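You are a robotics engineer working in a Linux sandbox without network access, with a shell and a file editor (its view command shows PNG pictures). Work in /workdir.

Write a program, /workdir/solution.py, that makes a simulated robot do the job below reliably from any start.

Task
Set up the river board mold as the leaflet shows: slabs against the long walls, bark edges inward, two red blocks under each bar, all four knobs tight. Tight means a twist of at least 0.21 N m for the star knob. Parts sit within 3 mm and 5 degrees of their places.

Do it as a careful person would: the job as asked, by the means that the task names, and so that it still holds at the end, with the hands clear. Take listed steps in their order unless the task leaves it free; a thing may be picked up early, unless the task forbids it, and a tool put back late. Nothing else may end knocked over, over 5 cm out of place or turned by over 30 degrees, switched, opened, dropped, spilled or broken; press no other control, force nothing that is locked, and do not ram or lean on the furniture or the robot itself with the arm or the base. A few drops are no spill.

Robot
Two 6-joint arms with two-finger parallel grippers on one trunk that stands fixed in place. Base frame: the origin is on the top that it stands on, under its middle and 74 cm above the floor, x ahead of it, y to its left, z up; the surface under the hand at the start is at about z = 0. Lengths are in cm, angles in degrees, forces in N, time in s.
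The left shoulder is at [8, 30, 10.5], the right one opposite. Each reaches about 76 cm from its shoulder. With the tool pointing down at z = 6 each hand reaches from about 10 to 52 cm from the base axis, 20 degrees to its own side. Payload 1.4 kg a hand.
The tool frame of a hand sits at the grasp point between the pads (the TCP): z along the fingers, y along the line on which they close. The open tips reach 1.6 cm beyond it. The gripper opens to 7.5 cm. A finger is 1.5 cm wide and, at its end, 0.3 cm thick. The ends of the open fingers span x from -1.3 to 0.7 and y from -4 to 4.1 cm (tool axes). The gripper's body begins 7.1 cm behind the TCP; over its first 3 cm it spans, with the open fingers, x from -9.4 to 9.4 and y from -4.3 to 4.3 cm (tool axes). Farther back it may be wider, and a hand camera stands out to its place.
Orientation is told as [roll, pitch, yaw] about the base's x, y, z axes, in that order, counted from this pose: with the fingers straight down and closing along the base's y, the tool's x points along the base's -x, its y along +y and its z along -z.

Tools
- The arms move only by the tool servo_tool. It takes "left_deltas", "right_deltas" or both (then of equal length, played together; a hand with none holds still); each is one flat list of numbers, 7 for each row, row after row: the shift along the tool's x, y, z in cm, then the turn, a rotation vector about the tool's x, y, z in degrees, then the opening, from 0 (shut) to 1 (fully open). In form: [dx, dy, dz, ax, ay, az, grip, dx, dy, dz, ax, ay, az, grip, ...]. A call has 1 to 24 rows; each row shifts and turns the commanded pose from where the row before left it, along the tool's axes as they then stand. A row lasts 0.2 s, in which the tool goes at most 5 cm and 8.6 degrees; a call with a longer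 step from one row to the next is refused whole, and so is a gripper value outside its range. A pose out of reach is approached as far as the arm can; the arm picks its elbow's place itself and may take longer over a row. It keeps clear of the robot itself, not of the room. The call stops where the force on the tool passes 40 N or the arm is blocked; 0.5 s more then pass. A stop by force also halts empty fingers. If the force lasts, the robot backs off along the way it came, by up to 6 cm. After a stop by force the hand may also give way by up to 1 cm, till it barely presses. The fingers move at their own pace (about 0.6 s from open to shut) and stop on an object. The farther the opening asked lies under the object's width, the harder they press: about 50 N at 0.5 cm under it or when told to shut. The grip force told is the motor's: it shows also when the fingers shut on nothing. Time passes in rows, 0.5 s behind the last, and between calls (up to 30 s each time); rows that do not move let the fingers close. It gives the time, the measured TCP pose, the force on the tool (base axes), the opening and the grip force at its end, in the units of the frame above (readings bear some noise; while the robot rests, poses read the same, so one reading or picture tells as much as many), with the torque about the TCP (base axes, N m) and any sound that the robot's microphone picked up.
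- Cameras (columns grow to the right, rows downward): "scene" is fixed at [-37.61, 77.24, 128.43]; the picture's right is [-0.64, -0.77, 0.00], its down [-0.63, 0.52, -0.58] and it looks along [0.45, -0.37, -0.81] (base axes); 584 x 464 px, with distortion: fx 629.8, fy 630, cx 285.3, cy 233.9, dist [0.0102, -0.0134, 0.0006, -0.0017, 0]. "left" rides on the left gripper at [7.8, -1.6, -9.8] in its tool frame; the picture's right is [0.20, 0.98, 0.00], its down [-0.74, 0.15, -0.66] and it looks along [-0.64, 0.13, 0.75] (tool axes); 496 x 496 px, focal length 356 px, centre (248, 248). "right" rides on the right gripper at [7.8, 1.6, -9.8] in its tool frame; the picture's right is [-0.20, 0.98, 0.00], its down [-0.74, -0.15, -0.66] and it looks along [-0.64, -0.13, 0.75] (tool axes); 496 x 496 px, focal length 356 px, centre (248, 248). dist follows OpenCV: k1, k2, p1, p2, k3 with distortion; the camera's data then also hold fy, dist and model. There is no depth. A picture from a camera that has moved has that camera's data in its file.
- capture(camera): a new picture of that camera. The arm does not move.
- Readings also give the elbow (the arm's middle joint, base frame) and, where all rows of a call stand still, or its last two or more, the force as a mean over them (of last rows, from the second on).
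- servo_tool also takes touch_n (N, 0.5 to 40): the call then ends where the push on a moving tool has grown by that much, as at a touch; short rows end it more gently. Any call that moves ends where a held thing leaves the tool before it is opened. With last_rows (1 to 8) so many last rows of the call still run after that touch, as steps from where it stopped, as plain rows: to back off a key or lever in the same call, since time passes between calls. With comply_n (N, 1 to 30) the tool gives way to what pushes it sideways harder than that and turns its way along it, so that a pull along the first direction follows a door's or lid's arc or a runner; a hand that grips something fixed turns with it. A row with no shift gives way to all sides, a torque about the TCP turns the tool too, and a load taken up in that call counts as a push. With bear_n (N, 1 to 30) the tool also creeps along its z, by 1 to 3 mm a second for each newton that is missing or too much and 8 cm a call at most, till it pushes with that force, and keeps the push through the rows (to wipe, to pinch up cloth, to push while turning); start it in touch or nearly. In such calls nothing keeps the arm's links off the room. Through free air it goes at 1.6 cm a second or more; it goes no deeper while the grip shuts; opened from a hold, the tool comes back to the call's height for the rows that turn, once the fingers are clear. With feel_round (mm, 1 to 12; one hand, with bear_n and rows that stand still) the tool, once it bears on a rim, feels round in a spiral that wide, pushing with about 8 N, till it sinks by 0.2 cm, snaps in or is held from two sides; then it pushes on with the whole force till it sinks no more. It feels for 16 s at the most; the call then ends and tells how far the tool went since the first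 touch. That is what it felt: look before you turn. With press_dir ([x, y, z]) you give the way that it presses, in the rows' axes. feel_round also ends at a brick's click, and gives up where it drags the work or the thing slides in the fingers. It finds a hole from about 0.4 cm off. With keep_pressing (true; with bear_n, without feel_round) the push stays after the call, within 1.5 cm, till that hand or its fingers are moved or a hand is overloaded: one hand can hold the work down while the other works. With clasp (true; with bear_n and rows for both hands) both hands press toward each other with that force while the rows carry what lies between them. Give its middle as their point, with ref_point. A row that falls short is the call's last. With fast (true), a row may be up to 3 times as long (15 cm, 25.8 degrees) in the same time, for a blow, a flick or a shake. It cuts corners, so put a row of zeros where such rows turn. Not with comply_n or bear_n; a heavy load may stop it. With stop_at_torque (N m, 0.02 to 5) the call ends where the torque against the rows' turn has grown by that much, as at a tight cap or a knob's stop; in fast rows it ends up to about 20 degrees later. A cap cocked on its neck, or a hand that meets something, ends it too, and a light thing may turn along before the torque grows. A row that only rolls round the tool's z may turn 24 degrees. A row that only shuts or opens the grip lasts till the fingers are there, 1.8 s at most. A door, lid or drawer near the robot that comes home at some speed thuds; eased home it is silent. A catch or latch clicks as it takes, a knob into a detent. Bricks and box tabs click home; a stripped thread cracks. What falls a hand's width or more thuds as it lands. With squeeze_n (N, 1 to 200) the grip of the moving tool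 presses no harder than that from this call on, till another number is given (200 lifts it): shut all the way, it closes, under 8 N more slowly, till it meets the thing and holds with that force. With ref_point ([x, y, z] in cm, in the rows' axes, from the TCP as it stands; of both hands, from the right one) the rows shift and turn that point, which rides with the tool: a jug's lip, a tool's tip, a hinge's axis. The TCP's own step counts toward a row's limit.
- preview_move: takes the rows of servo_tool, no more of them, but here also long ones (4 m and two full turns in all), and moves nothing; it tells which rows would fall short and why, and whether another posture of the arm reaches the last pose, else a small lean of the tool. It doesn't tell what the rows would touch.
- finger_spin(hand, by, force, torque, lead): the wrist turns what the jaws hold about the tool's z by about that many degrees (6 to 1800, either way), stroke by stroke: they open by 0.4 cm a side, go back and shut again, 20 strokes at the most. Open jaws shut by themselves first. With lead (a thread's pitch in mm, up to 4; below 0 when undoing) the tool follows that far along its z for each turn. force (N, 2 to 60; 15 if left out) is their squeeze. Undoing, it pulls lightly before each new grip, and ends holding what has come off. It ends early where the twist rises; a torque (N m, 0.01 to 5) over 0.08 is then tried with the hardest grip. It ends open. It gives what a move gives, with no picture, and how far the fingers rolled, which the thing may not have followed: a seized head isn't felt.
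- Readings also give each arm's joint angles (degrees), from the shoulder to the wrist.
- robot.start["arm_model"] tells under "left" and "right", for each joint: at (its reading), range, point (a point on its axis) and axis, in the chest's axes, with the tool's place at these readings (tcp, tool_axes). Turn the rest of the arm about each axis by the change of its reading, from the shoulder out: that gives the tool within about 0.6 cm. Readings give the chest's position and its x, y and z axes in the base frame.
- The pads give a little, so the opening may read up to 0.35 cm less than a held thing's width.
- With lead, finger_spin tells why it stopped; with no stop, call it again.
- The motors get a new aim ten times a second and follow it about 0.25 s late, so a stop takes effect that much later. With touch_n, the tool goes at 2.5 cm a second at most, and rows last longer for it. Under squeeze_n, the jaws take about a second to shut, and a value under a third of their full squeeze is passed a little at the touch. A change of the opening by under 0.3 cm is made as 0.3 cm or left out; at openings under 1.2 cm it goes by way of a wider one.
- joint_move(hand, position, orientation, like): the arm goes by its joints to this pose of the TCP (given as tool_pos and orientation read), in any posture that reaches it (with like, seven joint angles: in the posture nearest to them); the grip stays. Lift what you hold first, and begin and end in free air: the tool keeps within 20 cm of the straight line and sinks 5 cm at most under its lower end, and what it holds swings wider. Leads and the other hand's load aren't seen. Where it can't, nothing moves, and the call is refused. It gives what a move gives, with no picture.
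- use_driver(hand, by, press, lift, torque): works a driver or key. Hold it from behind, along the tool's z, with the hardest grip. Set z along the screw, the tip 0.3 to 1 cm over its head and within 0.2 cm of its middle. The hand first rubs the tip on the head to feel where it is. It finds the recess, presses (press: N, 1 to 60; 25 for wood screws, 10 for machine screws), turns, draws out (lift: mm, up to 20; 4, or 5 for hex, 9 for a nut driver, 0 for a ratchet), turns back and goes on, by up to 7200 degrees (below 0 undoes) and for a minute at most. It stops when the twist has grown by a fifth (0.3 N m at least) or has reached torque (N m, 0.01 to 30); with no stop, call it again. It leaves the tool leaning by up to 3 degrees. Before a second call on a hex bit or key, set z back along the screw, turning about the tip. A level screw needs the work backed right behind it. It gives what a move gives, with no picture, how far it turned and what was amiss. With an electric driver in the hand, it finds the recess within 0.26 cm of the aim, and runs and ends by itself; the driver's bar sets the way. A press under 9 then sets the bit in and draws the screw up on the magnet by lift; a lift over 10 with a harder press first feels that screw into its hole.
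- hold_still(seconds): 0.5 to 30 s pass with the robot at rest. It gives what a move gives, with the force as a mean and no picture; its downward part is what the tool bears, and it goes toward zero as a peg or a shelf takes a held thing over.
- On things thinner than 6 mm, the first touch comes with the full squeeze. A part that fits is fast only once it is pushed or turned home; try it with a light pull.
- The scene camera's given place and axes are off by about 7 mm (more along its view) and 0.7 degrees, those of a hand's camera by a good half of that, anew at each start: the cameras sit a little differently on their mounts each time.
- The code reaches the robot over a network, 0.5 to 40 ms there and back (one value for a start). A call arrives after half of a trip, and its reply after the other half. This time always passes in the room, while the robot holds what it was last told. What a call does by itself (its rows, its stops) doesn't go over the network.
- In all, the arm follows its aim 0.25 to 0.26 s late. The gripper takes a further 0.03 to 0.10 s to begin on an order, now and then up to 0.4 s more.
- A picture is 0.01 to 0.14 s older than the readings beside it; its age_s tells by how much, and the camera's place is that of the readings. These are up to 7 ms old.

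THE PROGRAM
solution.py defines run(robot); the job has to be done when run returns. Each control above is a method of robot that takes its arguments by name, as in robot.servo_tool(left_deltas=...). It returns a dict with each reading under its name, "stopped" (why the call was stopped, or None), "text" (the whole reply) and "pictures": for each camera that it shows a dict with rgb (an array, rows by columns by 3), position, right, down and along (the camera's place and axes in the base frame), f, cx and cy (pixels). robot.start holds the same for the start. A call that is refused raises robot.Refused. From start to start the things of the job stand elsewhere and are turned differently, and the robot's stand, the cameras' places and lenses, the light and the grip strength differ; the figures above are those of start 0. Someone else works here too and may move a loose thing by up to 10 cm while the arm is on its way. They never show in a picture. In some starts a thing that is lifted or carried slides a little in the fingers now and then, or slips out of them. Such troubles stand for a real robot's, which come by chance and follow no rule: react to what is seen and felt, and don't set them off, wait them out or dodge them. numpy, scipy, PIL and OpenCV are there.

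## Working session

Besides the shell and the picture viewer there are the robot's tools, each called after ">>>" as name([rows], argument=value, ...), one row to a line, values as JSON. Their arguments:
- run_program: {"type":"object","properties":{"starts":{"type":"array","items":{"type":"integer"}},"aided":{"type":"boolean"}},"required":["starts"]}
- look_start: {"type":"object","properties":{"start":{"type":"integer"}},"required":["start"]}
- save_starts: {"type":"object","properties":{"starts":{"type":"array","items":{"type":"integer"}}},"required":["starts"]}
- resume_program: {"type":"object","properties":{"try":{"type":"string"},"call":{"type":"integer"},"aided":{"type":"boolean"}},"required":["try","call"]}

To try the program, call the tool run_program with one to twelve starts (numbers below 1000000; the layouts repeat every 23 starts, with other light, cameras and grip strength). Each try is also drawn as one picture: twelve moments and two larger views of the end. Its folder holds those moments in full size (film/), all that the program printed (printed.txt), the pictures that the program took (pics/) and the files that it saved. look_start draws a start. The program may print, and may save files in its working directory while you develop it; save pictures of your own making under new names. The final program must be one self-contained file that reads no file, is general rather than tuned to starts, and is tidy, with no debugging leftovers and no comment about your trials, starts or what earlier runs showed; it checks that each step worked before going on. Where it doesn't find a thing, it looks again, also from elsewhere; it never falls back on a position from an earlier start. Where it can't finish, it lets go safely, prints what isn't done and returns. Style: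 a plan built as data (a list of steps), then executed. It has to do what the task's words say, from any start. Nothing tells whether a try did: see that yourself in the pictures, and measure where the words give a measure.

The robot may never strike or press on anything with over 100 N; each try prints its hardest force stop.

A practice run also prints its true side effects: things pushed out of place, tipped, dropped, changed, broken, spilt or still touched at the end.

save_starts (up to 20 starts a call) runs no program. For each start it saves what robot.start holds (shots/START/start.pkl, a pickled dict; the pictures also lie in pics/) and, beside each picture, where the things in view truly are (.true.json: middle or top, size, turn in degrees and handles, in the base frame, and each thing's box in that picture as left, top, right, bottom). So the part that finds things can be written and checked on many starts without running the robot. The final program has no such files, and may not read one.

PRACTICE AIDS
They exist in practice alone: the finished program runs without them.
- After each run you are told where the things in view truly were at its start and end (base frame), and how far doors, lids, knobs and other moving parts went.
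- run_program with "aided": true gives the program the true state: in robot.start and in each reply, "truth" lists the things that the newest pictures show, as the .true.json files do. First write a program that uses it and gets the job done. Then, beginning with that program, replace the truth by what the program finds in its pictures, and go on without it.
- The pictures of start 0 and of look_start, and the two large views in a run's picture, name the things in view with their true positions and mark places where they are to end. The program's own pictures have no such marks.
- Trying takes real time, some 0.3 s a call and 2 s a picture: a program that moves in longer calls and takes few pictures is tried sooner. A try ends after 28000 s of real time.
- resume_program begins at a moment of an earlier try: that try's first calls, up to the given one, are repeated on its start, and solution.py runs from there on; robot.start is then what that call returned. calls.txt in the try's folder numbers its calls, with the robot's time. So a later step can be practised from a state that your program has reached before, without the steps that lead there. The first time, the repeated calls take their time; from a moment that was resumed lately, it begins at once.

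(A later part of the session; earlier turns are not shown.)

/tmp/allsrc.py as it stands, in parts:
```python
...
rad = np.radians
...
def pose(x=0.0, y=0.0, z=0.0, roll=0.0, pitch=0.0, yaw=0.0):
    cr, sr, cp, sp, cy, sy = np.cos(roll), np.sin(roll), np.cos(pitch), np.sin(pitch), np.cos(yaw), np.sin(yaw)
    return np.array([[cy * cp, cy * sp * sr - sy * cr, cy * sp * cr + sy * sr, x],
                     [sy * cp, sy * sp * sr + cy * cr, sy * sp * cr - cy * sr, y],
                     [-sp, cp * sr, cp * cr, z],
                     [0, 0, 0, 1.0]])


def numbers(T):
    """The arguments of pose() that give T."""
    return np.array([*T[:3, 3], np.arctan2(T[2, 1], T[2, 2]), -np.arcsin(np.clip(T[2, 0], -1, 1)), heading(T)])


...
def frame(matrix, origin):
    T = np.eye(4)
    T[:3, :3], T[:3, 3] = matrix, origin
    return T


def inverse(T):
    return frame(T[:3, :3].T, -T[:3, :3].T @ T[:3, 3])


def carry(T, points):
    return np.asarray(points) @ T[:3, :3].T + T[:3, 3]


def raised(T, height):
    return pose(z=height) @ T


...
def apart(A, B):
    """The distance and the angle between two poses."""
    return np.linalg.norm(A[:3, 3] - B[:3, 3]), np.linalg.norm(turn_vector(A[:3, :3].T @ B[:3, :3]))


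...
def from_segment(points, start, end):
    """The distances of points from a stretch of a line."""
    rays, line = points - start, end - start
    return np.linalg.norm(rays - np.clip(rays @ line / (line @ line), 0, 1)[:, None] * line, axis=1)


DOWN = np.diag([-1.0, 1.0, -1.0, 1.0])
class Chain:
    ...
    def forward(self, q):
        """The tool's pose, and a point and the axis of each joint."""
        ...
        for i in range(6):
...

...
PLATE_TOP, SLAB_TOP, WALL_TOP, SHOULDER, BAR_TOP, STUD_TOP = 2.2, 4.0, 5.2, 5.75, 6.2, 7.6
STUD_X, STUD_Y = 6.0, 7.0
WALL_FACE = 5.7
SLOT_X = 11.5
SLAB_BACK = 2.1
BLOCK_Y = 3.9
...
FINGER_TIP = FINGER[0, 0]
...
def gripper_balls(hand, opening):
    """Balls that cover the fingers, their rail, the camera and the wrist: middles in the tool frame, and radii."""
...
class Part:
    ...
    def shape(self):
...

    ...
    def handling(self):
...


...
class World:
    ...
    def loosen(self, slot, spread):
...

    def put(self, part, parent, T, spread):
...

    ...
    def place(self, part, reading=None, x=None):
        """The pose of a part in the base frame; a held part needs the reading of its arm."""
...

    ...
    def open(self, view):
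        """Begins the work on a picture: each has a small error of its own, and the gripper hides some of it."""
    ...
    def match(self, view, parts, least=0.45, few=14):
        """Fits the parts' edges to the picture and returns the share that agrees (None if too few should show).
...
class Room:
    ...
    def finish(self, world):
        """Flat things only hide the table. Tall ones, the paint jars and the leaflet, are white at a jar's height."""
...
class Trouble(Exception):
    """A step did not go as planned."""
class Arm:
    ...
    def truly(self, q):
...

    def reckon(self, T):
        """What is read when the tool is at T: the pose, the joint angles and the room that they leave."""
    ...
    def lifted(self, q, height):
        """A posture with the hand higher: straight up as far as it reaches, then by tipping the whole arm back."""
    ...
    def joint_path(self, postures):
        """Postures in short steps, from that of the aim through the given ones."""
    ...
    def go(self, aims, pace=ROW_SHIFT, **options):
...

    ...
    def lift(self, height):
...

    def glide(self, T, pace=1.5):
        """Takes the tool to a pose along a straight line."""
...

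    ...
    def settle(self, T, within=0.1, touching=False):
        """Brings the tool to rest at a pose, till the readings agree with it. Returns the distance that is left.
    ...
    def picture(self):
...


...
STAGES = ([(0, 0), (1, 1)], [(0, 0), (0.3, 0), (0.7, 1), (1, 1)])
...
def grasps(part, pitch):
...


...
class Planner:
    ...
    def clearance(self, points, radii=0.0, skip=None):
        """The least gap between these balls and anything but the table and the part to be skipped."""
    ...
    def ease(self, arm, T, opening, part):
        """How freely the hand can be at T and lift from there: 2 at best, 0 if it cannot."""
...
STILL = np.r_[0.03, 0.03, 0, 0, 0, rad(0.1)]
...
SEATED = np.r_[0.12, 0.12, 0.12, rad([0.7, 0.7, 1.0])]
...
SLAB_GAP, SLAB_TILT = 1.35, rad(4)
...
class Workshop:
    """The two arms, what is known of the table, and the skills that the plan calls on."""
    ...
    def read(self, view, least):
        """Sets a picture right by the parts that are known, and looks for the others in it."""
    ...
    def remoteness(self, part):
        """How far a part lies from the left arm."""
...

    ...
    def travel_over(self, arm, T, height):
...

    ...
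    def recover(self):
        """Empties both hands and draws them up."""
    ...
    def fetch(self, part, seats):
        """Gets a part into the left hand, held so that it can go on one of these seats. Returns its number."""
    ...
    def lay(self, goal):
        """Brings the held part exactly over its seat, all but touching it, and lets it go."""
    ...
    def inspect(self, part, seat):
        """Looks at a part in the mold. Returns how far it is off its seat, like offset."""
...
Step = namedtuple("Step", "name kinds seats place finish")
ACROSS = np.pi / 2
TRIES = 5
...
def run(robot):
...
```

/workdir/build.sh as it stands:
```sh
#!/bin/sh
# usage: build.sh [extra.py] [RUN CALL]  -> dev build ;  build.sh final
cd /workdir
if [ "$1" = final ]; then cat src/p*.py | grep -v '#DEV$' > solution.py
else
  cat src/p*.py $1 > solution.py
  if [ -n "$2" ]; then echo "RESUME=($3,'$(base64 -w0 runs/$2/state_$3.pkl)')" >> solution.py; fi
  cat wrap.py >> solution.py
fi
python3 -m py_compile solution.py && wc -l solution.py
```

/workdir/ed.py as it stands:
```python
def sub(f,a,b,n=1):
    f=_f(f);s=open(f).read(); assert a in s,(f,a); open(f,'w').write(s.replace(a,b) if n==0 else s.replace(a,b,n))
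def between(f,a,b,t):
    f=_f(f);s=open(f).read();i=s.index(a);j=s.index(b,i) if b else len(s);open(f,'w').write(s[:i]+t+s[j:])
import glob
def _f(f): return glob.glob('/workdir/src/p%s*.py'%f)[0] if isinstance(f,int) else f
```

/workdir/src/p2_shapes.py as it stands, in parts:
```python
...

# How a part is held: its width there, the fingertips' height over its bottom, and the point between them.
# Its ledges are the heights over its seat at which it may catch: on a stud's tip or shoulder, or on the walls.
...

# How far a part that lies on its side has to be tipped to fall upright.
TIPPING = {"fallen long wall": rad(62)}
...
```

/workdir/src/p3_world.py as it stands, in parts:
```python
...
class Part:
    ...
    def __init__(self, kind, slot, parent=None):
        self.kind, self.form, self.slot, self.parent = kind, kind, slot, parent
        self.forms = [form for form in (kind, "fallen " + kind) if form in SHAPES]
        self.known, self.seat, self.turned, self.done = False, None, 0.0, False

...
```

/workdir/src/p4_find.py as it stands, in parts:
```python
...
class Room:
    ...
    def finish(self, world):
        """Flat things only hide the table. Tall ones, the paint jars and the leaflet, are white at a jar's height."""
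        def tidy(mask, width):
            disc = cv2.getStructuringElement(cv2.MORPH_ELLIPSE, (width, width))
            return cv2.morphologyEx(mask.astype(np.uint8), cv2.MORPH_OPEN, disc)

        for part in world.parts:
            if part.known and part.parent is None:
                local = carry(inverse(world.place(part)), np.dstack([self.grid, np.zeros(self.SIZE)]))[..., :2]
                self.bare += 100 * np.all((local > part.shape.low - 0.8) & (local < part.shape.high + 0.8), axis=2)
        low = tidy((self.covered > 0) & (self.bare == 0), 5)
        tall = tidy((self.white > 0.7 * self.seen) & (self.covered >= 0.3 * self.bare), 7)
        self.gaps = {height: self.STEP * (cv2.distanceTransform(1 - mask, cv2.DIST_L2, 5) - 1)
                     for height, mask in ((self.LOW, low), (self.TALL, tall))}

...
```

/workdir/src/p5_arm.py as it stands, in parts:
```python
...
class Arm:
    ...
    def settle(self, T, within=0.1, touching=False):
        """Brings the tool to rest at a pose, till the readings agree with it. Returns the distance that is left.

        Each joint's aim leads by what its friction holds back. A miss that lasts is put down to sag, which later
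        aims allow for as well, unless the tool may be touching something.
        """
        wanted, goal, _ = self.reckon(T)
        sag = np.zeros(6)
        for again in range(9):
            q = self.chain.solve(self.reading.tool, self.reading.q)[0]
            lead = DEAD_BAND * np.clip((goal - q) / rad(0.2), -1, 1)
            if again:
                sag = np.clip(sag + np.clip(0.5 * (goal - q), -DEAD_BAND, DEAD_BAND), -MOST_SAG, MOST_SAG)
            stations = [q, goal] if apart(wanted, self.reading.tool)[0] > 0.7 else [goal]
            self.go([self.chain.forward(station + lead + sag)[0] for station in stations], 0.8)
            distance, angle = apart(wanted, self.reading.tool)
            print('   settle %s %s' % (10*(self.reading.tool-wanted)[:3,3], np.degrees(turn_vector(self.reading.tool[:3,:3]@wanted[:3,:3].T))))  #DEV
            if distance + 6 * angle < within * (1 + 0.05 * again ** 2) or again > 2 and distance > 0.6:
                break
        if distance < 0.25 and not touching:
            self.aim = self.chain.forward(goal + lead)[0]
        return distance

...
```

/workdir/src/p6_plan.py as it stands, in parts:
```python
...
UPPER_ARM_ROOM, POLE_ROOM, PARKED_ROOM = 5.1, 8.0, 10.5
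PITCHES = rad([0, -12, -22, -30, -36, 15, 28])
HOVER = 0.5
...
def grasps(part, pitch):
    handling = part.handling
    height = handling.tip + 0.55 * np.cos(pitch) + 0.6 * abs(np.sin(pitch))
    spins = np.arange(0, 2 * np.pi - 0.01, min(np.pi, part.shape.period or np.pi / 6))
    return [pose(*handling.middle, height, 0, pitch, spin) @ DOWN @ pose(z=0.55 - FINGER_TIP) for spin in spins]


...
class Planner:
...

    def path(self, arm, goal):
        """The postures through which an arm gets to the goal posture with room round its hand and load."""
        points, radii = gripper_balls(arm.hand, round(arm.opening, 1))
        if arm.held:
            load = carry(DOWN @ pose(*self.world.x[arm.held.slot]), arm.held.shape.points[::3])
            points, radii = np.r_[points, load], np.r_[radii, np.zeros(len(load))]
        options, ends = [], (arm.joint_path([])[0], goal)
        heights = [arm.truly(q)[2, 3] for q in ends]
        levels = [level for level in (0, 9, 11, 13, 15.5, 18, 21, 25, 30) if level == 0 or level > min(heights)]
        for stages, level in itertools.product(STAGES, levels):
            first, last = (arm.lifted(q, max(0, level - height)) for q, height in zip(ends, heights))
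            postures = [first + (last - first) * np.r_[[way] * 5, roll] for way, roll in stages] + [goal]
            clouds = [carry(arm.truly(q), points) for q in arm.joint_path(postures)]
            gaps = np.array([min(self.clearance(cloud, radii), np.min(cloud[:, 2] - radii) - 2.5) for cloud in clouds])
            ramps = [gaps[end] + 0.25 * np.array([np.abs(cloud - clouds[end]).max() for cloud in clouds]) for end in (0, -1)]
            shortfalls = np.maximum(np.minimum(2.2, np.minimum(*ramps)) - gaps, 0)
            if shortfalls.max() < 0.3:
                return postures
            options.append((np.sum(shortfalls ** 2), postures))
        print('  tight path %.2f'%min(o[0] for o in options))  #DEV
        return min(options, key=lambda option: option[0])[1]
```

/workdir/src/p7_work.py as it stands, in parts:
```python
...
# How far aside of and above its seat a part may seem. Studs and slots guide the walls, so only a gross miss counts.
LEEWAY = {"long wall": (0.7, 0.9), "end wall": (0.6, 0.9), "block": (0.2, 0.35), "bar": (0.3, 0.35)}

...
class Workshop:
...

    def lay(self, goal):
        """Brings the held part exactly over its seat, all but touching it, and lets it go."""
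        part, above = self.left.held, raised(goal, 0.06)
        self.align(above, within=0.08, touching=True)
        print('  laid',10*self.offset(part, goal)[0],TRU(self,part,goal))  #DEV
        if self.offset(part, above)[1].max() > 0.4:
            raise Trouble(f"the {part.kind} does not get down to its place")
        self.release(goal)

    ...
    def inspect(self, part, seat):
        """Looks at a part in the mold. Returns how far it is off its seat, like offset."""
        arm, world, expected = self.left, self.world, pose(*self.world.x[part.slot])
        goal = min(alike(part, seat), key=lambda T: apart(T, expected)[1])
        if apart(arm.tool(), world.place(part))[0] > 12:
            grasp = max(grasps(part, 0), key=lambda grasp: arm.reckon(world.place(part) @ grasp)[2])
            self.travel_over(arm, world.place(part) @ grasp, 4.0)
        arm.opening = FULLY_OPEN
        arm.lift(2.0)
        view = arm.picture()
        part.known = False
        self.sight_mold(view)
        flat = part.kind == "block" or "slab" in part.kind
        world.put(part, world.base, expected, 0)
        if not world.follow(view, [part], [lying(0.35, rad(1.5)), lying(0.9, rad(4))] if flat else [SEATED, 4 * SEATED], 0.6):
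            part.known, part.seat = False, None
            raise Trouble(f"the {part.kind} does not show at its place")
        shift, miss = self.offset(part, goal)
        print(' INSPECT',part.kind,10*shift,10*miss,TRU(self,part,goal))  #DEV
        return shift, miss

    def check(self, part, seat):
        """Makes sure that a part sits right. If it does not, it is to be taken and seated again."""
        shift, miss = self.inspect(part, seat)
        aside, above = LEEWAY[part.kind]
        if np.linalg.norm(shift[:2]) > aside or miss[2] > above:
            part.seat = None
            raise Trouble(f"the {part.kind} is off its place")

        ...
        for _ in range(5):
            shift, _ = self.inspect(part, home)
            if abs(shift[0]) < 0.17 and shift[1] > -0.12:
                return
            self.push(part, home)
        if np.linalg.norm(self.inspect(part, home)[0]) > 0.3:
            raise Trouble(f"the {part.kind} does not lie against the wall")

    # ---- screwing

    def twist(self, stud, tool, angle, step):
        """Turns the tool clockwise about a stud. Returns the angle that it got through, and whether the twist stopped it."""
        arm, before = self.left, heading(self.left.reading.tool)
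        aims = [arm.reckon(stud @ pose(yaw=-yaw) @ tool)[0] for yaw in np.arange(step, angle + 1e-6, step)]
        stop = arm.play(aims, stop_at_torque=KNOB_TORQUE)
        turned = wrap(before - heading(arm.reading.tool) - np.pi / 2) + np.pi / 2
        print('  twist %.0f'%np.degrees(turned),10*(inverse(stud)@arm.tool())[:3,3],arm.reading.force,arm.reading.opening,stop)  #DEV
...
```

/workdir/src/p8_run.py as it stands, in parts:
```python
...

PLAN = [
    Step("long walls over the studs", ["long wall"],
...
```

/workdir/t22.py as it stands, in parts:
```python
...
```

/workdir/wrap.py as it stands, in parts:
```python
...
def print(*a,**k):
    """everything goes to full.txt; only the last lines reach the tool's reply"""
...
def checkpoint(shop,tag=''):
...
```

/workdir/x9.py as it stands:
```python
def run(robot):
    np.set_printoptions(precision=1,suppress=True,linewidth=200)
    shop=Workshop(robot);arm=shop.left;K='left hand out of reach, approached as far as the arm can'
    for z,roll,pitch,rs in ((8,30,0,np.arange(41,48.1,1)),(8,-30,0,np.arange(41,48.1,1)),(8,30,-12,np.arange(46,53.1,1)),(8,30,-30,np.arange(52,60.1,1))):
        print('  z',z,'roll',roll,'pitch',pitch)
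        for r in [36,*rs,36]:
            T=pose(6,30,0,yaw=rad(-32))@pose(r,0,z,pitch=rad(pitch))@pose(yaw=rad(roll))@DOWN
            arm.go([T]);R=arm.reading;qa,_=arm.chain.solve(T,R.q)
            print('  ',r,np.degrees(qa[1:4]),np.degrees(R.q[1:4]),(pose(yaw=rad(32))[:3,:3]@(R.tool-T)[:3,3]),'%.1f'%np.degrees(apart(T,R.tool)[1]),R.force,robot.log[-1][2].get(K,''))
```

View /workdir/view/a.png

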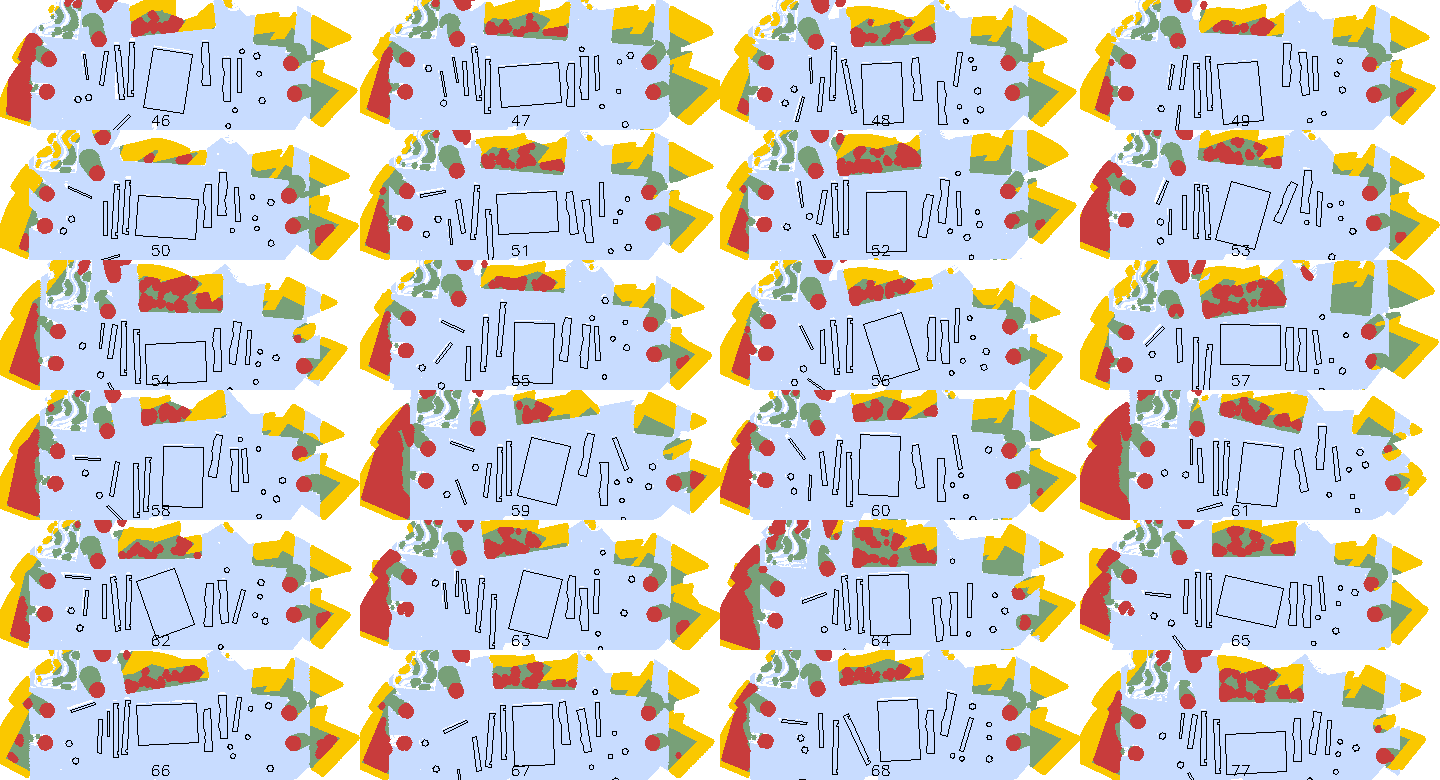

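```bash
cd /workdir && cat > t62.py <<'E'
import glob,re,sys,numpy as np
np.set_printoptions(precision=2,suppress=True,linewidth=200)
num=lambda s:np.array([float(v) for v in re.findall(r'-?\d+\.?\d*',s)])
D={}
for a in sys.argv[1:]:
  for f in glob.glob(f'runs/{a}/full.txt'):
    for l in open(f):
        m=re.match(r' INSPECT ([a-z ]+?) \[(.*?)\] \[(.*?)\] (?:\(\'true\', array\(\[(.*?)\])?',l)
        if m: D.setdefault(m[1].split()[-1],[]).append(np.r_[num(m[2]),num(m[4]) if m[4] else [np.nan]*3])
for k in('block','slab'):
    A=np.array(D[k]);r=np.hypot(A[:,0],A[:,1]);e=A[:,:2]-A[:,3:5];ok=np.hypot(*e.T)<5
    print(k,len(A),'measured r pct',np.percentile(r,[50,75,90,95]),'>1.6',np.mean(r>1.6),'>2',np.mean(r>2),'|x| pct',np.percentile(abs(A[:,0]),[50,75,90,95]))
    if ok.any(): print('  meas-true rms',e[ok].std(0),'mean',e[ok].mean(0),'max',abs(e[ok]).max(0),'true mean',A[ok,3:5].mean(0))
# settles
Z=[]
for a in sys.argv[1:]:
  for f in glob.glob(f'runs/{a}/full.txt'):
    L=open(f).read().split('\n')
    for i,l in enumerate(L):
        if l.startswith('   settle'):
            z=num(l)[2]
            if z>6: Z.append((f[5:16],i,round(z,1),[round(num(x)[2],1) for x in L[i+1:i+4] if x.startswith('   settle')]))
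print(len(Z));print(Z[:25])
E
python3 t62.py '030_*' '034_*'
```

```text
block 111 measured r pct [0.97 1.52 2.2  2.65] >1.6 0.24324324324324326 >2 0.13513513513513514 |x| pct [0.66 1.18 1.69 2.01]
  meas-true rms [0.64 0.62] mean [-0.09 -0.05] max [2.37 1.62] true mean [0.23 0.22]
slab 105 measured r pct [ 2.62 13.63 14.35 14.8 ] >1.6 0.6476190476190476 >2 0.6 |x| pct [0.78 1.4  1.83 2.29]
  meas-true rms [0.69 0.85] mean [-0.43  0.14] max [2.4  3.29] true mean [ 0.52 -6.03]
271
[('030_start50', 436, np.float64(6.1), []), ('030_start50', 499, np.float64(6.3), []), ('030_start48', 467, np.float64(8.3), [np.float64(-2.9), np.float64(2.5), np.float64(1.0)]), ('030_start51', 91, np.float64(6.7), [np.float64(3.5), np.float64(1.7), np.float64(3.2)]), ('030_start54', 436, np.float64(10.5), [np.float64(10.7), np.float64(10.3), np.float64(11.0)]), ('030_start54', 437, np.float64(10.7), [np.float64(10.3), np.float64(11.0)]), ('030_start54', 438, np.float64(10.3), [np.float64(11.0)]), ('030_start54', 439, np.float64(11.0), []), ('030_start54', 446, np.float64(15.3), [np.float64(14.2), np.float64(15.3), np.float64(15.6)]), ('030_start54', 447, np.float64(14.2), [np.float64(15.3), np.float64(15.6)]), ('030_start54', 448, np.float64(15.3), [np.float64(15.6)]), ('030_start54', 449, np.float64(15.6), []), ('030_start54', 456, np.float64(19.8), [np.float64(18.8), np.float64(16.0), np.float64(15.2)]), ('030_start54', 457, np.float64(18.8), [np.float64(16.0), np.float64(15.2)]), ('030_start54', 458, np.float64(16.0), [np.float64(15.2)]), ('030_start54', 459, np.float64(15.2), []), ('030_start54', 466, np.float64(21.0), [np.float64(19.9), np.float64(16.7), np.float64(15.8)]), ('030_start54', 467, np.float64(19.9), [np.float64(16.7), np.float64(15.8)]), ('030_start54', 468, np.float64(16.7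), [np.float64(15.8)]), ('030_start54', 469, np.float64(15.8), []), ('030_start54', 508, np.float64(17.0), [np.float64(16.8), np.float64(17.2), np.float64(18.2)]), ('030_start54', 509, np.float64(16.8), [np.float64(17.2), np.float64(18.2)]), ('030_start54', 510, np.float64(17.2), [np.float64(18.2)]), ('030_start54', 511, np.float64(18.2), []), ('030_start54', 518, np.float64(24.6), [np.float64(21.9), np.float64(21.9), np.float64(19.8)])]
```

```bash
cd /workdir && python3 - <<'E'
from ed import *
sub(4,"self.covered >= 0.3 * self.bare","self.covered >= 0.15 * self.bare")
# settle gives up sooner on something underneath
sub(5,'''            if distance + 6 * angle < within * (1 + 0.05 * again ** 2) or again > 2 and distance > 0.6:
                break
''','''            blocked = again > 0 and self.reading.tool[2, 3] > wanted[2, 3] + 0.8 or again > 2 and distance > 0.6
            if blocked or distance + 6 * angle < within * (1 + 0.05 * again ** 2):
                break
''')
# handling
between(2,"# How a part is held:","# How far a part that lies on its side",'''# How a part is held: its width there, the fingertips' height over its bottom, the middle of the grasp, and how far
# the hand is shifted from there towards its camera, so that the part's end shows in the picture.
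# Its ledges are the heights over its seat at which it may catch: on a stud's tip or shoulder, or on the walls.
Handling = namedtuple("Handling", "width tip middle shift ledges")
HANDLING = {
    "long wall": Handling(2.6, 0.8, (0, 0), 0, (STUD_TOP - PLATE_TOP, SHOULDER - PLATE_TOP)),
    "end wall": Handling(1.2, 0.8, (0, 0), 1.0, (WALL_TOP - PLATE_TOP,)),
    "walnut slab": Handling(3.33, 0.4, (1.3, 0.43), 0, (WALL_TOP - PLATE_TOP,)),
    "maple slab": Handling(3.67, 0.4, (0.35, 0.27), 0, (WALL_TOP - PLATE_TOP,)),
    "block": Handling(2.4, 0.42, (0, 0), 0, (0.0,)),
    "bar": Handling(2.2, 0.27, (0, 0), 1.2, (STUD_TOP - WALL_TOP, SHOULDER - WALL_TOP)),
    "knob": Handling(3.0, 0.5, (0, 0), 0, (STUD_TOP - BAR_TOP,)),
    "fallen long wall": Handling(3.0, 1.5, (0, 0), 0, ()),
    "fallen end wall": Handling(3.0, 0.8, (0, 0), 0, ()),
}

''')
sub(6,'''    return [pose(*handling.middle, height, 0, pitch, spin) @ DOWN @ pose(z=0.55 - FINGER_TIP) for spin in spins]
''','''    tool = pose(-handling.shift, 0, height, pitch=pitch) @ DOWN @ pose(z=0.55 - FINGER_TIP)
    return [pose(*handling.middle, yaw=spin) @ tool for spin in spins]
''')
# paths
between(6,"    def path(self, arm, goal):","",'''    def handiest(self, tools, opening, part):
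        """Of these poses for the left hand, one that has room round it and needs little turning."""
        arm = self.arms["left"]
        return max(tools, key=lambda T: self.ease(arm, T, opening, part) + arm.reckon(T)[2] - 0.5 * apart(T, arm.tool())[1])

    def ways(self, arm, goal):
        """Lists of postures that lead to a goal: first the direct ones, then those that roll the wrist in the open."""
        ends = arm.joint_path([])[0], goal
        heights = [arm.truly(q)[2, 3] for q in ends]
        levels = [level for level in (0, 9, 11, 13, 15.5, 18, 21, 25, 30) if level == 0 or level > min(heights)]

        def at(level):
            return [arm.lifted(q, max(0, level - height)) for q, height in zip(ends, heights)]

        for stages, level in itertools.product(STAGES, levels):
            first, last = at(level)
            yield [first + (last - first) * np.r_[[way] * 5, roll] for way, roll in stages] + [goal]
        for level, swing in itertools.product((11, 14, 18), rad([20, 0, -20, 40])):
            first, last = at(level)
            hub = np.r_[swing, arm.lifted(arm.chain.home, max(0, level - arm.chain.tool[2, 3]))[1:5]]
            yield [first, np.r_[hub, first[5]], np.r_[hub, last[5]], last, goal]

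    def path(self, arm, goal):
        """The postures through which an arm gets to the goal posture with room round its hand and load."""
        points, radii = gripper_balls(arm.hand, round(arm.opening, 1))
        if arm.held:
            load = carry(DOWN @ pose(*self.world.x[arm.held.slot]), arm.held.shape.points[::3])
            points, radii = np.r_[points, load], np.r_[radii, np.zeros(len(load))]

        def gap(q, cloud):
            own = from_segment(cloud, *arm.chain.forward(q)[1][1:3]) - UPPER_ARM_RADIUS
            return min(self.clearance(cloud, radii), np.min(np.minimum(cloud[:, 2] - 2.5, own) - radii))

        options = []
        for postures in self.ways(arm, goal):
            path = arm.joint_path(postures)
            clouds = [carry(arm.truly(q), points) for q in path]
            gaps = np.array([gap(q, cloud) for q, cloud in zip(path, clouds)])
            ramps = [gaps[end] + 0.25 * np.array([np.abs(cloud - clouds[end]).max() for cloud in clouds]) for end in (0, -1)]
            shortfalls = np.maximum(np.minimum(2.2, np.minimum(*ramps)) - gaps, 0)
            if shortfalls.max() < 0.3:
                print('  way',len(options)) if len(postures)==5 and len(options)>2 and np.allclose(postures[1][:5],postures[2][:5]) else 0  #DEV
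                return postures
            options.append((np.sum(shortfalls ** 2), postures))
        print('  tight path %.2f'%min(o[0] for o in options))  #DEV
        return min(options, key=lambda option: option[0])[1]


''')
sub(6,"PITCHES = ","UPPER_ARM_RADIUS = 3.5\nPITCHES = ")
# checks
sub(3,"self.known, self.seat, self.turned, self.done = False, None, 0.0, False","self.known, self.seat, self.turned, self.reseated = False, None, 0.0, 0")
sub(7,'''"block": (0.2, 0.35)''','''"block": (0.18, 0.35)''')
sub(7,'''        if apart(arm.tool(), world.place(part))[0] > 12:
            grasp = max(grasps(part, 0), key=lambda grasp: arm.reckon(world.place(part) @ grasp)[2])
            self.travel_over(arm, world.place(part) @ grasp, 4.0)
''','''        ray = (arm.tool() - world.place(part))[:3, 3]
        if np.linalg.norm(ray[:2]) > 4.5 or ray[2] > 12:
            tools = [world.place(part) @ grasp for grasp in grasps(part, 0)]
            self.travel_over(arm, self.planner.handiest(tools, part.handling.width, part), 4.0)
''')
between(7,"        if np.linalg.norm(shift[:2]) > aside","    # ---- screwing",'''        if np.linalg.norm(shift[:2]) > aside + 0.025 * part.reseated or miss[2] > above:
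            part.seat, part.reseated = None, part.reseated + 1
            raise Trouble(f"the {part.kind} is off its place")

    def push(self, part, start, end):
        """Pushes with shut fingers along the y axis of two poses, which lie where they first and last touch."""
        arm, start = self.left, frame(end[:3, :3], start[:3, 3])
        before = start @ pose(0, -1.0, FINGER_TIP)
        tool = self.planner.handiest([before @ pose(yaw=spin) @ DOWN for spin in (0, np.pi)], 0.0, part)
        hand = inverse(start @ pose(y=-1.0)) @ tool
        arm.opening = 0
        self.travel_over(arm, tool, 3.5)
        for height in (1.8, 0.0):
            arm.settle(raised(tool, height), within=0.2)
        for T in (start, end):
            arm.settle(T @ pose(y=-0.15) @ hand, within=0.15, touching=True)
        print('  push',numbers(inverse(end)@arm.tool())[:3],arm.reading.force)  #DEV
        arm.glide(end @ pose(y=-1.2) @ hand, pace=0.6)
        arm.lift(3.5)

    def push_home(self, part, seat):
        """Pushes a slab against the long wall by its bark edge, and to the middle by way of the end wall that it is near."""
        world, home = self.world, seat @ pose(y=SLAB_GAP)
        bark = pose(part.handling.middle[0], SLAB_BACK - part.handling.width, 0.6)
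        for tries in range(6):
            shift, _ = self.inspect(part, home)
            mold = world.place(world.base) @ home
            if shift[1] < -0.12 - 0.02 * tries:
                self.push(part, world.place(part) @ bark, mold @ bark)
            elif abs(shift[0]) > 0.16 + 0.02 * tries:
                face = mold @ pose(np.sign(shift[0]) * (SLOT_X + 0.6), BLOCK_Y - WALL_FACE + SLAB_BACK - BLOCK_Y, 1.6,
                                   yaw=np.sign(shift[0]) * np.pi / 2)
                self.push(part, face, face @ pose(y=0.15))
            else:
                return
            world.put(part, world.base, home, SEATED)
        raise Trouble(f"the {part.kind} does not lie against the wall")

''')
sub(7,"BLOCK_Y - WALL_FACE + SLAB_BACK - BLOCK_Y, 1.6,\n                                   yaw=np.sign(shift[0]) * np.pi / 2)","SLAB_BACK - WALL_FACE, 1.6, yaw=side * np.pi / 2)")
sub(7,"face = mold @ pose(np.sign(shift[0]) * (SLOT_X + 0.6),","face = mold @ pose(side * (SLOT_X + 0.6),")
sub(7,"            mold = world.place(world.base) @ home\n","            mold, side = world.place(world.base) @ home, np.sign(shift[0])\n")
sub(7,'''    def lay(self, goal):
        """Brings the held part exactly over its seat, all but touching it, and lets it go."""
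        part, above = self.left.held, raised(goal, 0.06)''','''    def lay(self, goal):
        """Brings the held part exactly over its seat, all but touching it, and lets it go."""
        part, above = self.left.held, raised(goal, 0.1)''')
between(8,"PLAN = [","def run(robot):",'''SLABS = ["walnut slab", "maple slab"]
SLAB_SEATS = [pose(yaw=side) @ pose(0, WALL_FACE - SLAB_BACK - SLAB_GAP, PLATE_TOP) for side in (0, np.pi)]
BLOCK_SEATS = [pose(x, y, SLAB_TOP) for x in (-STUD_X, STUD_X) for y in (-BLOCK_Y, BLOCK_Y)]

PLAN = [
    Step("long walls over the studs", ["long wall"],
         [pose(yaw=side) @ pose(0, STUD_Y, PLATE_TOP) for side in (0, np.pi)], Workshop.fit, Workshop.check),
    Step("end walls in the slots", ["end wall"],
         [pose(x, 0, PLATE_TOP, yaw=ACROSS) for x in (-SLOT_X, SLOT_X)], Workshop.fit, Workshop.check),
    Step("slabs against the long walls", SLABS, SLAB_SEATS, Workshop.lay_slab, Workshop.push_home),
    Step("blocks on the slabs", ["block"], BLOCK_SEATS, Workshop.lay_block, Workshop.check),
    Step("slabs checked once more", SLABS, SLAB_SEATS, Workshop.lay_slab, Workshop.push_home),
    Step("blocks checked once more", ["block"], BLOCK_SEATS, Workshop.lay_block, Workshop.check),
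    Step("bars over the studs", ["bar"],
         [pose(x, 0, WALL_TOP, yaw=ACROSS) for x in (-STUD_X, STUD_X)], Workshop.fit, Workshop.check),
    Step("knobs tight", ["knob"],
         [pose(x, y, BAR_TOP) for x in (-STUD_X, STUD_X) for y in (-STUD_Y, STUD_Y)], Workshop.start_thread, Workshop.tighten),
]


def carry_out(shop, step):
    """Seats the parts of one step, the nearest first, and tries again after a trouble. Tells whether all sit."""
    parts = [part for part in shop.world.parts if part.kind in step.kinds]
    failures = dict.fromkeys(parts, 0)
    failures = {p: 0 for p in parts if step.name not in getattr(p, 'passed', ())}  #DEV
    while failures:
        checkpoint(shop)  #DEV
        part = min(failures, key=lambda part: (failures[part], shop.remoteness(part)))
        if failures[part] == TRIES:
            return False
        try:
            if part.seat is None:
                free = [i for i in range(len(step.seats)) if all(other.seat != i for other in parts)]
                index = free[shop.fetch(part, [step.seats[i] for i in free])]
                step.place(shop, part, step.seats[index])
                part.seat = index
            step.finish(shop, part, step.seats[part.seat])
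            del failures[part]
            part.passed = getattr(part, 'passed', ()) + (step.name,)  #DEV
        except (Trouble, shop.robot.Refused) as trouble:
            print(f"Trouble with the {part.kind}: {trouble}")
            failures[part] += 1
            checkpoint(shop,'trouble')  #DEV
            shop.recover()
    return True


''')
E
cat t32.py t55.py
```

```text
"""offline routing of all parts after the survey"""
from t22 import *
def first_state(run): return min(int(f.split('_')[-1][:-4]) for f in glob.glob(f'/workdir/runs/{run}/state_*.pkl'))
def sim(run):
    S=offline(run,first_state(run));W=S.world;P=S.planner;out=[];t=time.time()
    if int(run[:3])<34: [a.narrow_limits() for a in S.arms.values()]
    for step in PLAN:
        parts=[p for p in W.parts if p.kind in step.kinds];todo=list(parts);free=list(range(len(step.seats)));fails=0
        while todo and fails<len(todo):
            todo.sort(key=S.remoteness);part=todo[fails]
            if not part.known: out.append('?'+part.kind);todo.remove(part);continue
            try:
                s=''
                for _ in range(4):
                    take,i,stop=P.route(part,[step.seats[k] for k in free]);s+=take.arm.hand[0]
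                    if i is None: W.put(part,None,stop,0)
                    else:
                        seat=step.seats[free.pop(i)]
                        if 'slab' in part.kind: seat=seat@pose(y=SLAB_GAP)
                        if part.kind=='knob': s+='%d'%round(np.degrees(P.stroke(part,seat)[1])/60)
                        W.put(part,W.base,seat,0);break
                else: raise Trouble('loop')
                out.append(s);todo.remove(part);fails=0
            except Trouble as e: out.append('!%s%s'%(part.kind,numbers(W.place(part))[[0,1,5]]));fails+=1
        out.append('|')
    print(run,' '.join(out),'%.0fs'%(time.time()-t),flush=True)
if __name__=='__main__':
    for r in sys.argv[1:]: sim(r)
"""offline routing with paths"""
from t22 import *
import builtins
from t32 import first_state
TP=[]
def sim(run,save=True):
    S=offline(run,first_state(run));W=S.world;P=S.planner;out=[];t=time.time()
    if int(run[:3])<34: [a.narrow_limits() for a in S.arms.values()]
    def at(arm,q): arm.reading.q=q.copy();arm.aim=arm.reading.tool=arm.chain.forward(q)[0];_,arm.reading.points,arm.reading.axes=arm.chain.forward(q)
    def move(arm,q,tag):
        for a in S.arms.values():
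            if a is not arm and np.abs(a.reading.q-PARKED[a.hand]).max()>.1: move(a,PARKED[a.hand],'park') if tag!='park' else 0
        del TP[:];q0=arm.reading.q.copy();ps=P.path(arm,q)
        if TP and TP[0]>1:
            out.append('[%s %s %.0f]'%(tag,arm.held.kind if arm.held else '',TP[0]))
            if save: pickle.dump((S.world,S.room,{h:(a.reading.q,a.opening,a.held and W.parts.index(a.held)) for h,a in S.arms.items()},arm.hand,q,run),open('/tmp/tp/%s_%d.pkl'%(run,len(out)),'wb'))
        at(arm,q)
    def over(arm,T,h,tag):
        q=arm.reckon(T)[1];move(arm,arm.lifted(q,h),tag);return q
    for step in PLAN:
        parts=[p for p in W.parts if p.kind in step.kinds];todo=list(parts);free=list(range(len(step.seats)));fails=0
        while todo and fails<len(todo):
            todo.sort(key=S.remoteness);part=todo[fails]
            if not part.known: out.append('?'+part.kind);todo.remove(part);continue
            try:
                s=''
                for _ in range(4):
                    take,i,stop=P.route(part,[step.seats[k] for k in free]);arm=take.arm;s+=arm.hand[0]
                    arm.opening=take.opening;q=over(arm,W.place(part)@take.approach,part.shape.height+1.3,'pick')
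                    arm.opening=0;arm.held=part;W.put(part,arm.hand,DOWN@inverse(take.grasp),0);at(arm,arm.lifted(q,2.5))
                    if i is None:
                        q=over(arm,stop@take.grasp,2,'stop');W.put(part,None,stop,0);arm.held=None;arm.opening=take.opening;at(arm,arm.lifted(q,part.shape.height+1.5))
                    else:
                        seat=step.seats[free.pop(i)];goal=P.seat_ease(part,take.grasp,seat)[1];B=W.place(W.base)
                        if part.kind=='knob':
                            st=P.stroke(part,seat);s+='%d'%round(np.degrees(st[1])/60);goal=seat@pose(yaw=heading(st.tool)-heading(take.grasp))
                        over(arm,B@raised(goal,part.handling.ledges[0]+HOVER)@take.grasp,1.5,'seat')
                        if 'slab' in part.kind: seat=seat@pose(y=SLAB_GAP)
                        arm.held=None;arm.opening=7.5;at(arm,arm.lifted(arm.reckon(B@goal@take.grasp)[1],max(3,part.handling.ledges[0]+.5)+2))
                        W.put(part,W.base,seat,0);break
                else: raise Trouble('loop')
                out.append(s);todo.remove(part);fails=0
            except Trouble as e: out.append('!%s%s'%(part.kind,numbers(W.place(part))[[0,1,5]]));fails+=1
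        out.append('|')
    builtins.print(run,' '.join(out),'%.0fs'%(time.time()-t),flush=True)
def hook(*a):
    if 'tight path' in str(a[0]): TP.append(float(a[0].split()[-1]))
Planner.path.__globals__['print']=hook
if __name__=='__main__':
    import os;os.makedirs('/tmp/tp',exist_ok=True)
    for r in sys.argv[1:]: sim(r)
```

```bash
cd /workdir && python3 - <<'E'
from ed import *
sub(7,'''        arm.glide(end @ pose(y=-1.2) @ hand, pace=0.6)
        arm.lift(3.5)
''','''        arm.glide(end @ pose(y=-1.2) @ hand, pace=0.6)
        arm.lift(3.5)
        for other in self.world.parts:
            self.world.loosen(other.slot, 2 * STILL * (other.parent is self.world.base))
''')
for f in('t32.py','t55.py'): sub(f,"for step in PLAN:","for step in [s for s in PLAN if 'once more' not in s.name]:")
E
./build.sh; export OMP_NUM_THREADS=1
(timeout 560 python3 t55.py $(cd runs; ls -d 034_*) > /tmp/a.txt 2>&1 &) ; timeout 560 python3 t55.py $(cd runs; ls -d 030_*) > /tmp/b.txt 2>&1; sleep 15; cat /tmp/a.txt /tmp/b.txt | cut -c1-260
```

```text
1851 solution.py
034_start58 l ll | l l | l ll | rl l rl rl | l l | l3 l3 rl3 rl3 | 19s
034_start59 l ll | l l | l ll | rl l l l | l rl | l3 l3 rl3 rl3 | 16s
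034_start60 l ll | l ll | l l | l l l l | l l | rl3 l3 ll3 rl3 | 18s
034_start61 l ll | l l | l rl | l l rl rl | l l | l3 l3 rl3 rl3 | 20s
034_start62 l ll | l ll | l ll | l l l l | l l | l3 l3 ll3 rl3 | 18s
034_start63 l ll | l l | l ll | l l l rl | l l | l3 rl3 ll3 rl3 | 19s
034_start64 l ll | l l | l l | l l rl rl | l l | l3 l3 rl3 rl3 | 19s
034_start65 l l | l l | l l | l l l rl | l l | l3 l3 ll3 rl3 | 17s
034_start66 l l | l l | l l | l l l rl | l l | ll3 rl3 ll3 rl3 | 20s
034_start67 l ll | l l | l ll | l l l rl | l l | rl3 l3 l3 ll3 | 19s
034_start68 l ll | l ll | l ll | l l l rl | l l | l3 l3 rl3 rl3 | 18s
034_start77 l ll | l l | l l | ll l l l | l l | l3 [pick  3] rl3 l3 rl1 | 19s
030_start46 l ll | l l | l ll | l l l rl | l l | l3 l3 l3 rl3 | 16s
030_start47 l l | l l | l l | l l l rl | l l | l3 rl3 ll3 rl3 | 15s
030_start48 l ll | l l | l l | l l l rl | l l | l3 l3 ll3 ll3 | 15s
030_start49 l ll | l l | l l | l l l rl | l l | l3 l3 l3 l3 | 15s
030_start50 l l | l ll | l l | l l l l | l l | rl3 ll3 ll3 rl3 | 16s
030_start51 l l | l ll | l l | l l l rl | l l | l3 rl3 ll3 ll3 | 21s
030_start52 l ll | l ll | l ll | l l l rl | l l | l3 l3 l3 ll3 | 18s
030_start53 l ll | l l | l l | l l l rl | l l | l3 l3 ll3 rl3 | 17s
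030_start54 l ll | l l | l l | ll l l l | l l | l1 [pick  5] [stop knob 3] ll2 l3 rl3 | 25s
030_start55 l ll | l l | l ll | l l l rl | l l | l3 rl3 ll3 rl3 | 21s
030_start56 l ll | l l | l ll | l l l rl | l l | l3 l3 l3 rl3 | 17s
030_start57 l l | l l | l l | l l l rl | l l | l3 l3 rl3 ll3 | 17s
```

```bash
cd /workdir && for r in runs/0{26,27,28,29,30,34}_*; do t=$(grep -hE "^(Trouble|SLID|MISSED)" $r/full.txt 2>/dev/null | grep -v "block is off" | sed 's/Trouble with the //; s/\[.*//' | cut -c1-60 | head -5 | tr '\n' '|'); [ -n "$t" ] && echo "${r#runs/} $t"; done | cut -c1-220; ls runs | wc -l
```

```text
026_start18 end wall: no way to carry the end wall was found|end wall: no way to carry the end wall was found|end wall: no way to carry the end wall was found|end wall: no way to carry the end wall was found|end wall: no
026_start20 end wall: the end wall does not show in the fingers|maple slab: the left arm was stopped: stopped in row 1 (left|maple slab: no way to carry the maple slab was found|maple slab: no way to carry the maple slab
026_start5 maple slab: the left arm was stopped: stopped in row 1 (left|maple slab: no way to carry the maple slab was found|maple slab: no way to carry the maple slab was found|maple slab: no way to carry the maple slab
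027_start0 SLID long wall |
027_start21 long wall: the left arm was stopped: stopped in row 6 (left |
027_start22 block: no way to carry the block was found|block: no way to carry the block was found|block: no way to carry the block was found|block: no way to carry the block was found|block: no way to carry the block was
027_start4 block: the left arm was stopped: stopped in row 4 (left hand|
028_start23 end wall: the end wall does not go in|
028_start41 bar: the bar is off its place|
028_start43 knob: the left arm was stopped: stopped in row 2 (left hand)|
028_start45 end wall: the end wall does not go in|MISSED end wall 4.18|SLID end wall |MISSED end wall 4.16|MISSED end wall 4.16|
029_start24 end wall: the end wall could not be taken|end wall: the end wall could not be taken|end wall: the end wall could not be taken|end wall: the end wall could not be taken|end wall: the end wall could not be take
029_start25 end wall: the end wall could not be taken|end wall: the end wall could not be taken|end wall: the end wall could not be taken|end wall: the end wall could not be taken|end wall: the end wall could not be take
029_start26 long wall: no way to stand the long wall up was found|long wall: no way to stand the long wall up was found|long wall: no way to stand the long wall up was found|long wall: no way to stand the long wall up wa
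029_start27 long wall: the left arm was stopped: stopped in row 8 (left |end wall: the end wall could not be taken|MISSED end wall 4.23|MISSED end wall 4.23|end wall: no way to carry the end wall was found|
029_start30 end wall: the left arm was stopped: stopped in row 4 (left h|end wall: the end wall could not be taken|end wall: the left arm was stopped: stopped in row 5 (left h|end wall: the end wall could not be taken|en
029_start31 long wall: no way to stand the long wall up was found|long wall: no way to stand the long wall up was found|long wall: no way to stand the long wall up was found|long wall: no way to stand the long wall up wa
029_start32 SLID end wall |SLID end wall |end wall: the left arm was stopped: stopped in row 1 (left h|MISSED fallen end wall 5.95|end wall: the end wall could not be taken|
029_start33 long wall: no way to stand the long wall up was found|long wall: no way to stand the long wall up was found|long wall: no way to stand the long wall up was found|long wall: no way to stand the long wall up wa
029_start34 end wall: the end wall could not be taken|MISSED end wall 4.16|end wall: the end wall could not be taken|end wall: the end wall could not be taken|end wall: the end wall could not be taken|
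029_start45 long wall: no way to stand the long wall up was found|long wall: no way to stand the long wall up was found|long wall: no way to stand the long wall up was found|long wall: no way to stand the long wall up wa
030_start50 MISSED maple slab 6.6|MISSED block 5.4|MISSED block 5.4|MISSED block 5.4|knob: the knob does not show in the fingers|
030_start51 long wall: the long wall is off its place|long wall: the long wall is off its place|
030_start54 block: the block does not get down to its place|block: the block does not get down to its place|block: the block does not get down to its place|block: the block does not get down to its place|block: the block
030_start55 maple slab: the left arm was stopped: stopped in row 4 (left|
030_start56 end wall: the end wall is off its place|
034_start59 MISSED knob 6.0|MISSED knob 6.0|
034_start60 end wall: the end wall does not go in|bar: the left arm was stopped: stopped in row 8 (left hand):|
034_start62 bar: the bar does not go in|MISSED knob 5.94|
034_start64 MISSED block 5.41|
034_start67 long wall: the left arm was stopped: stopped in row 4 (left |MISSED knob 5.97|
034_start77 long wall: the left arm was stopped: stopped in row 5 (left |SLID long wall |long wall: the left arm was stopped: stopped in row 19 (left|block: the block does not get down to its place|
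110
```

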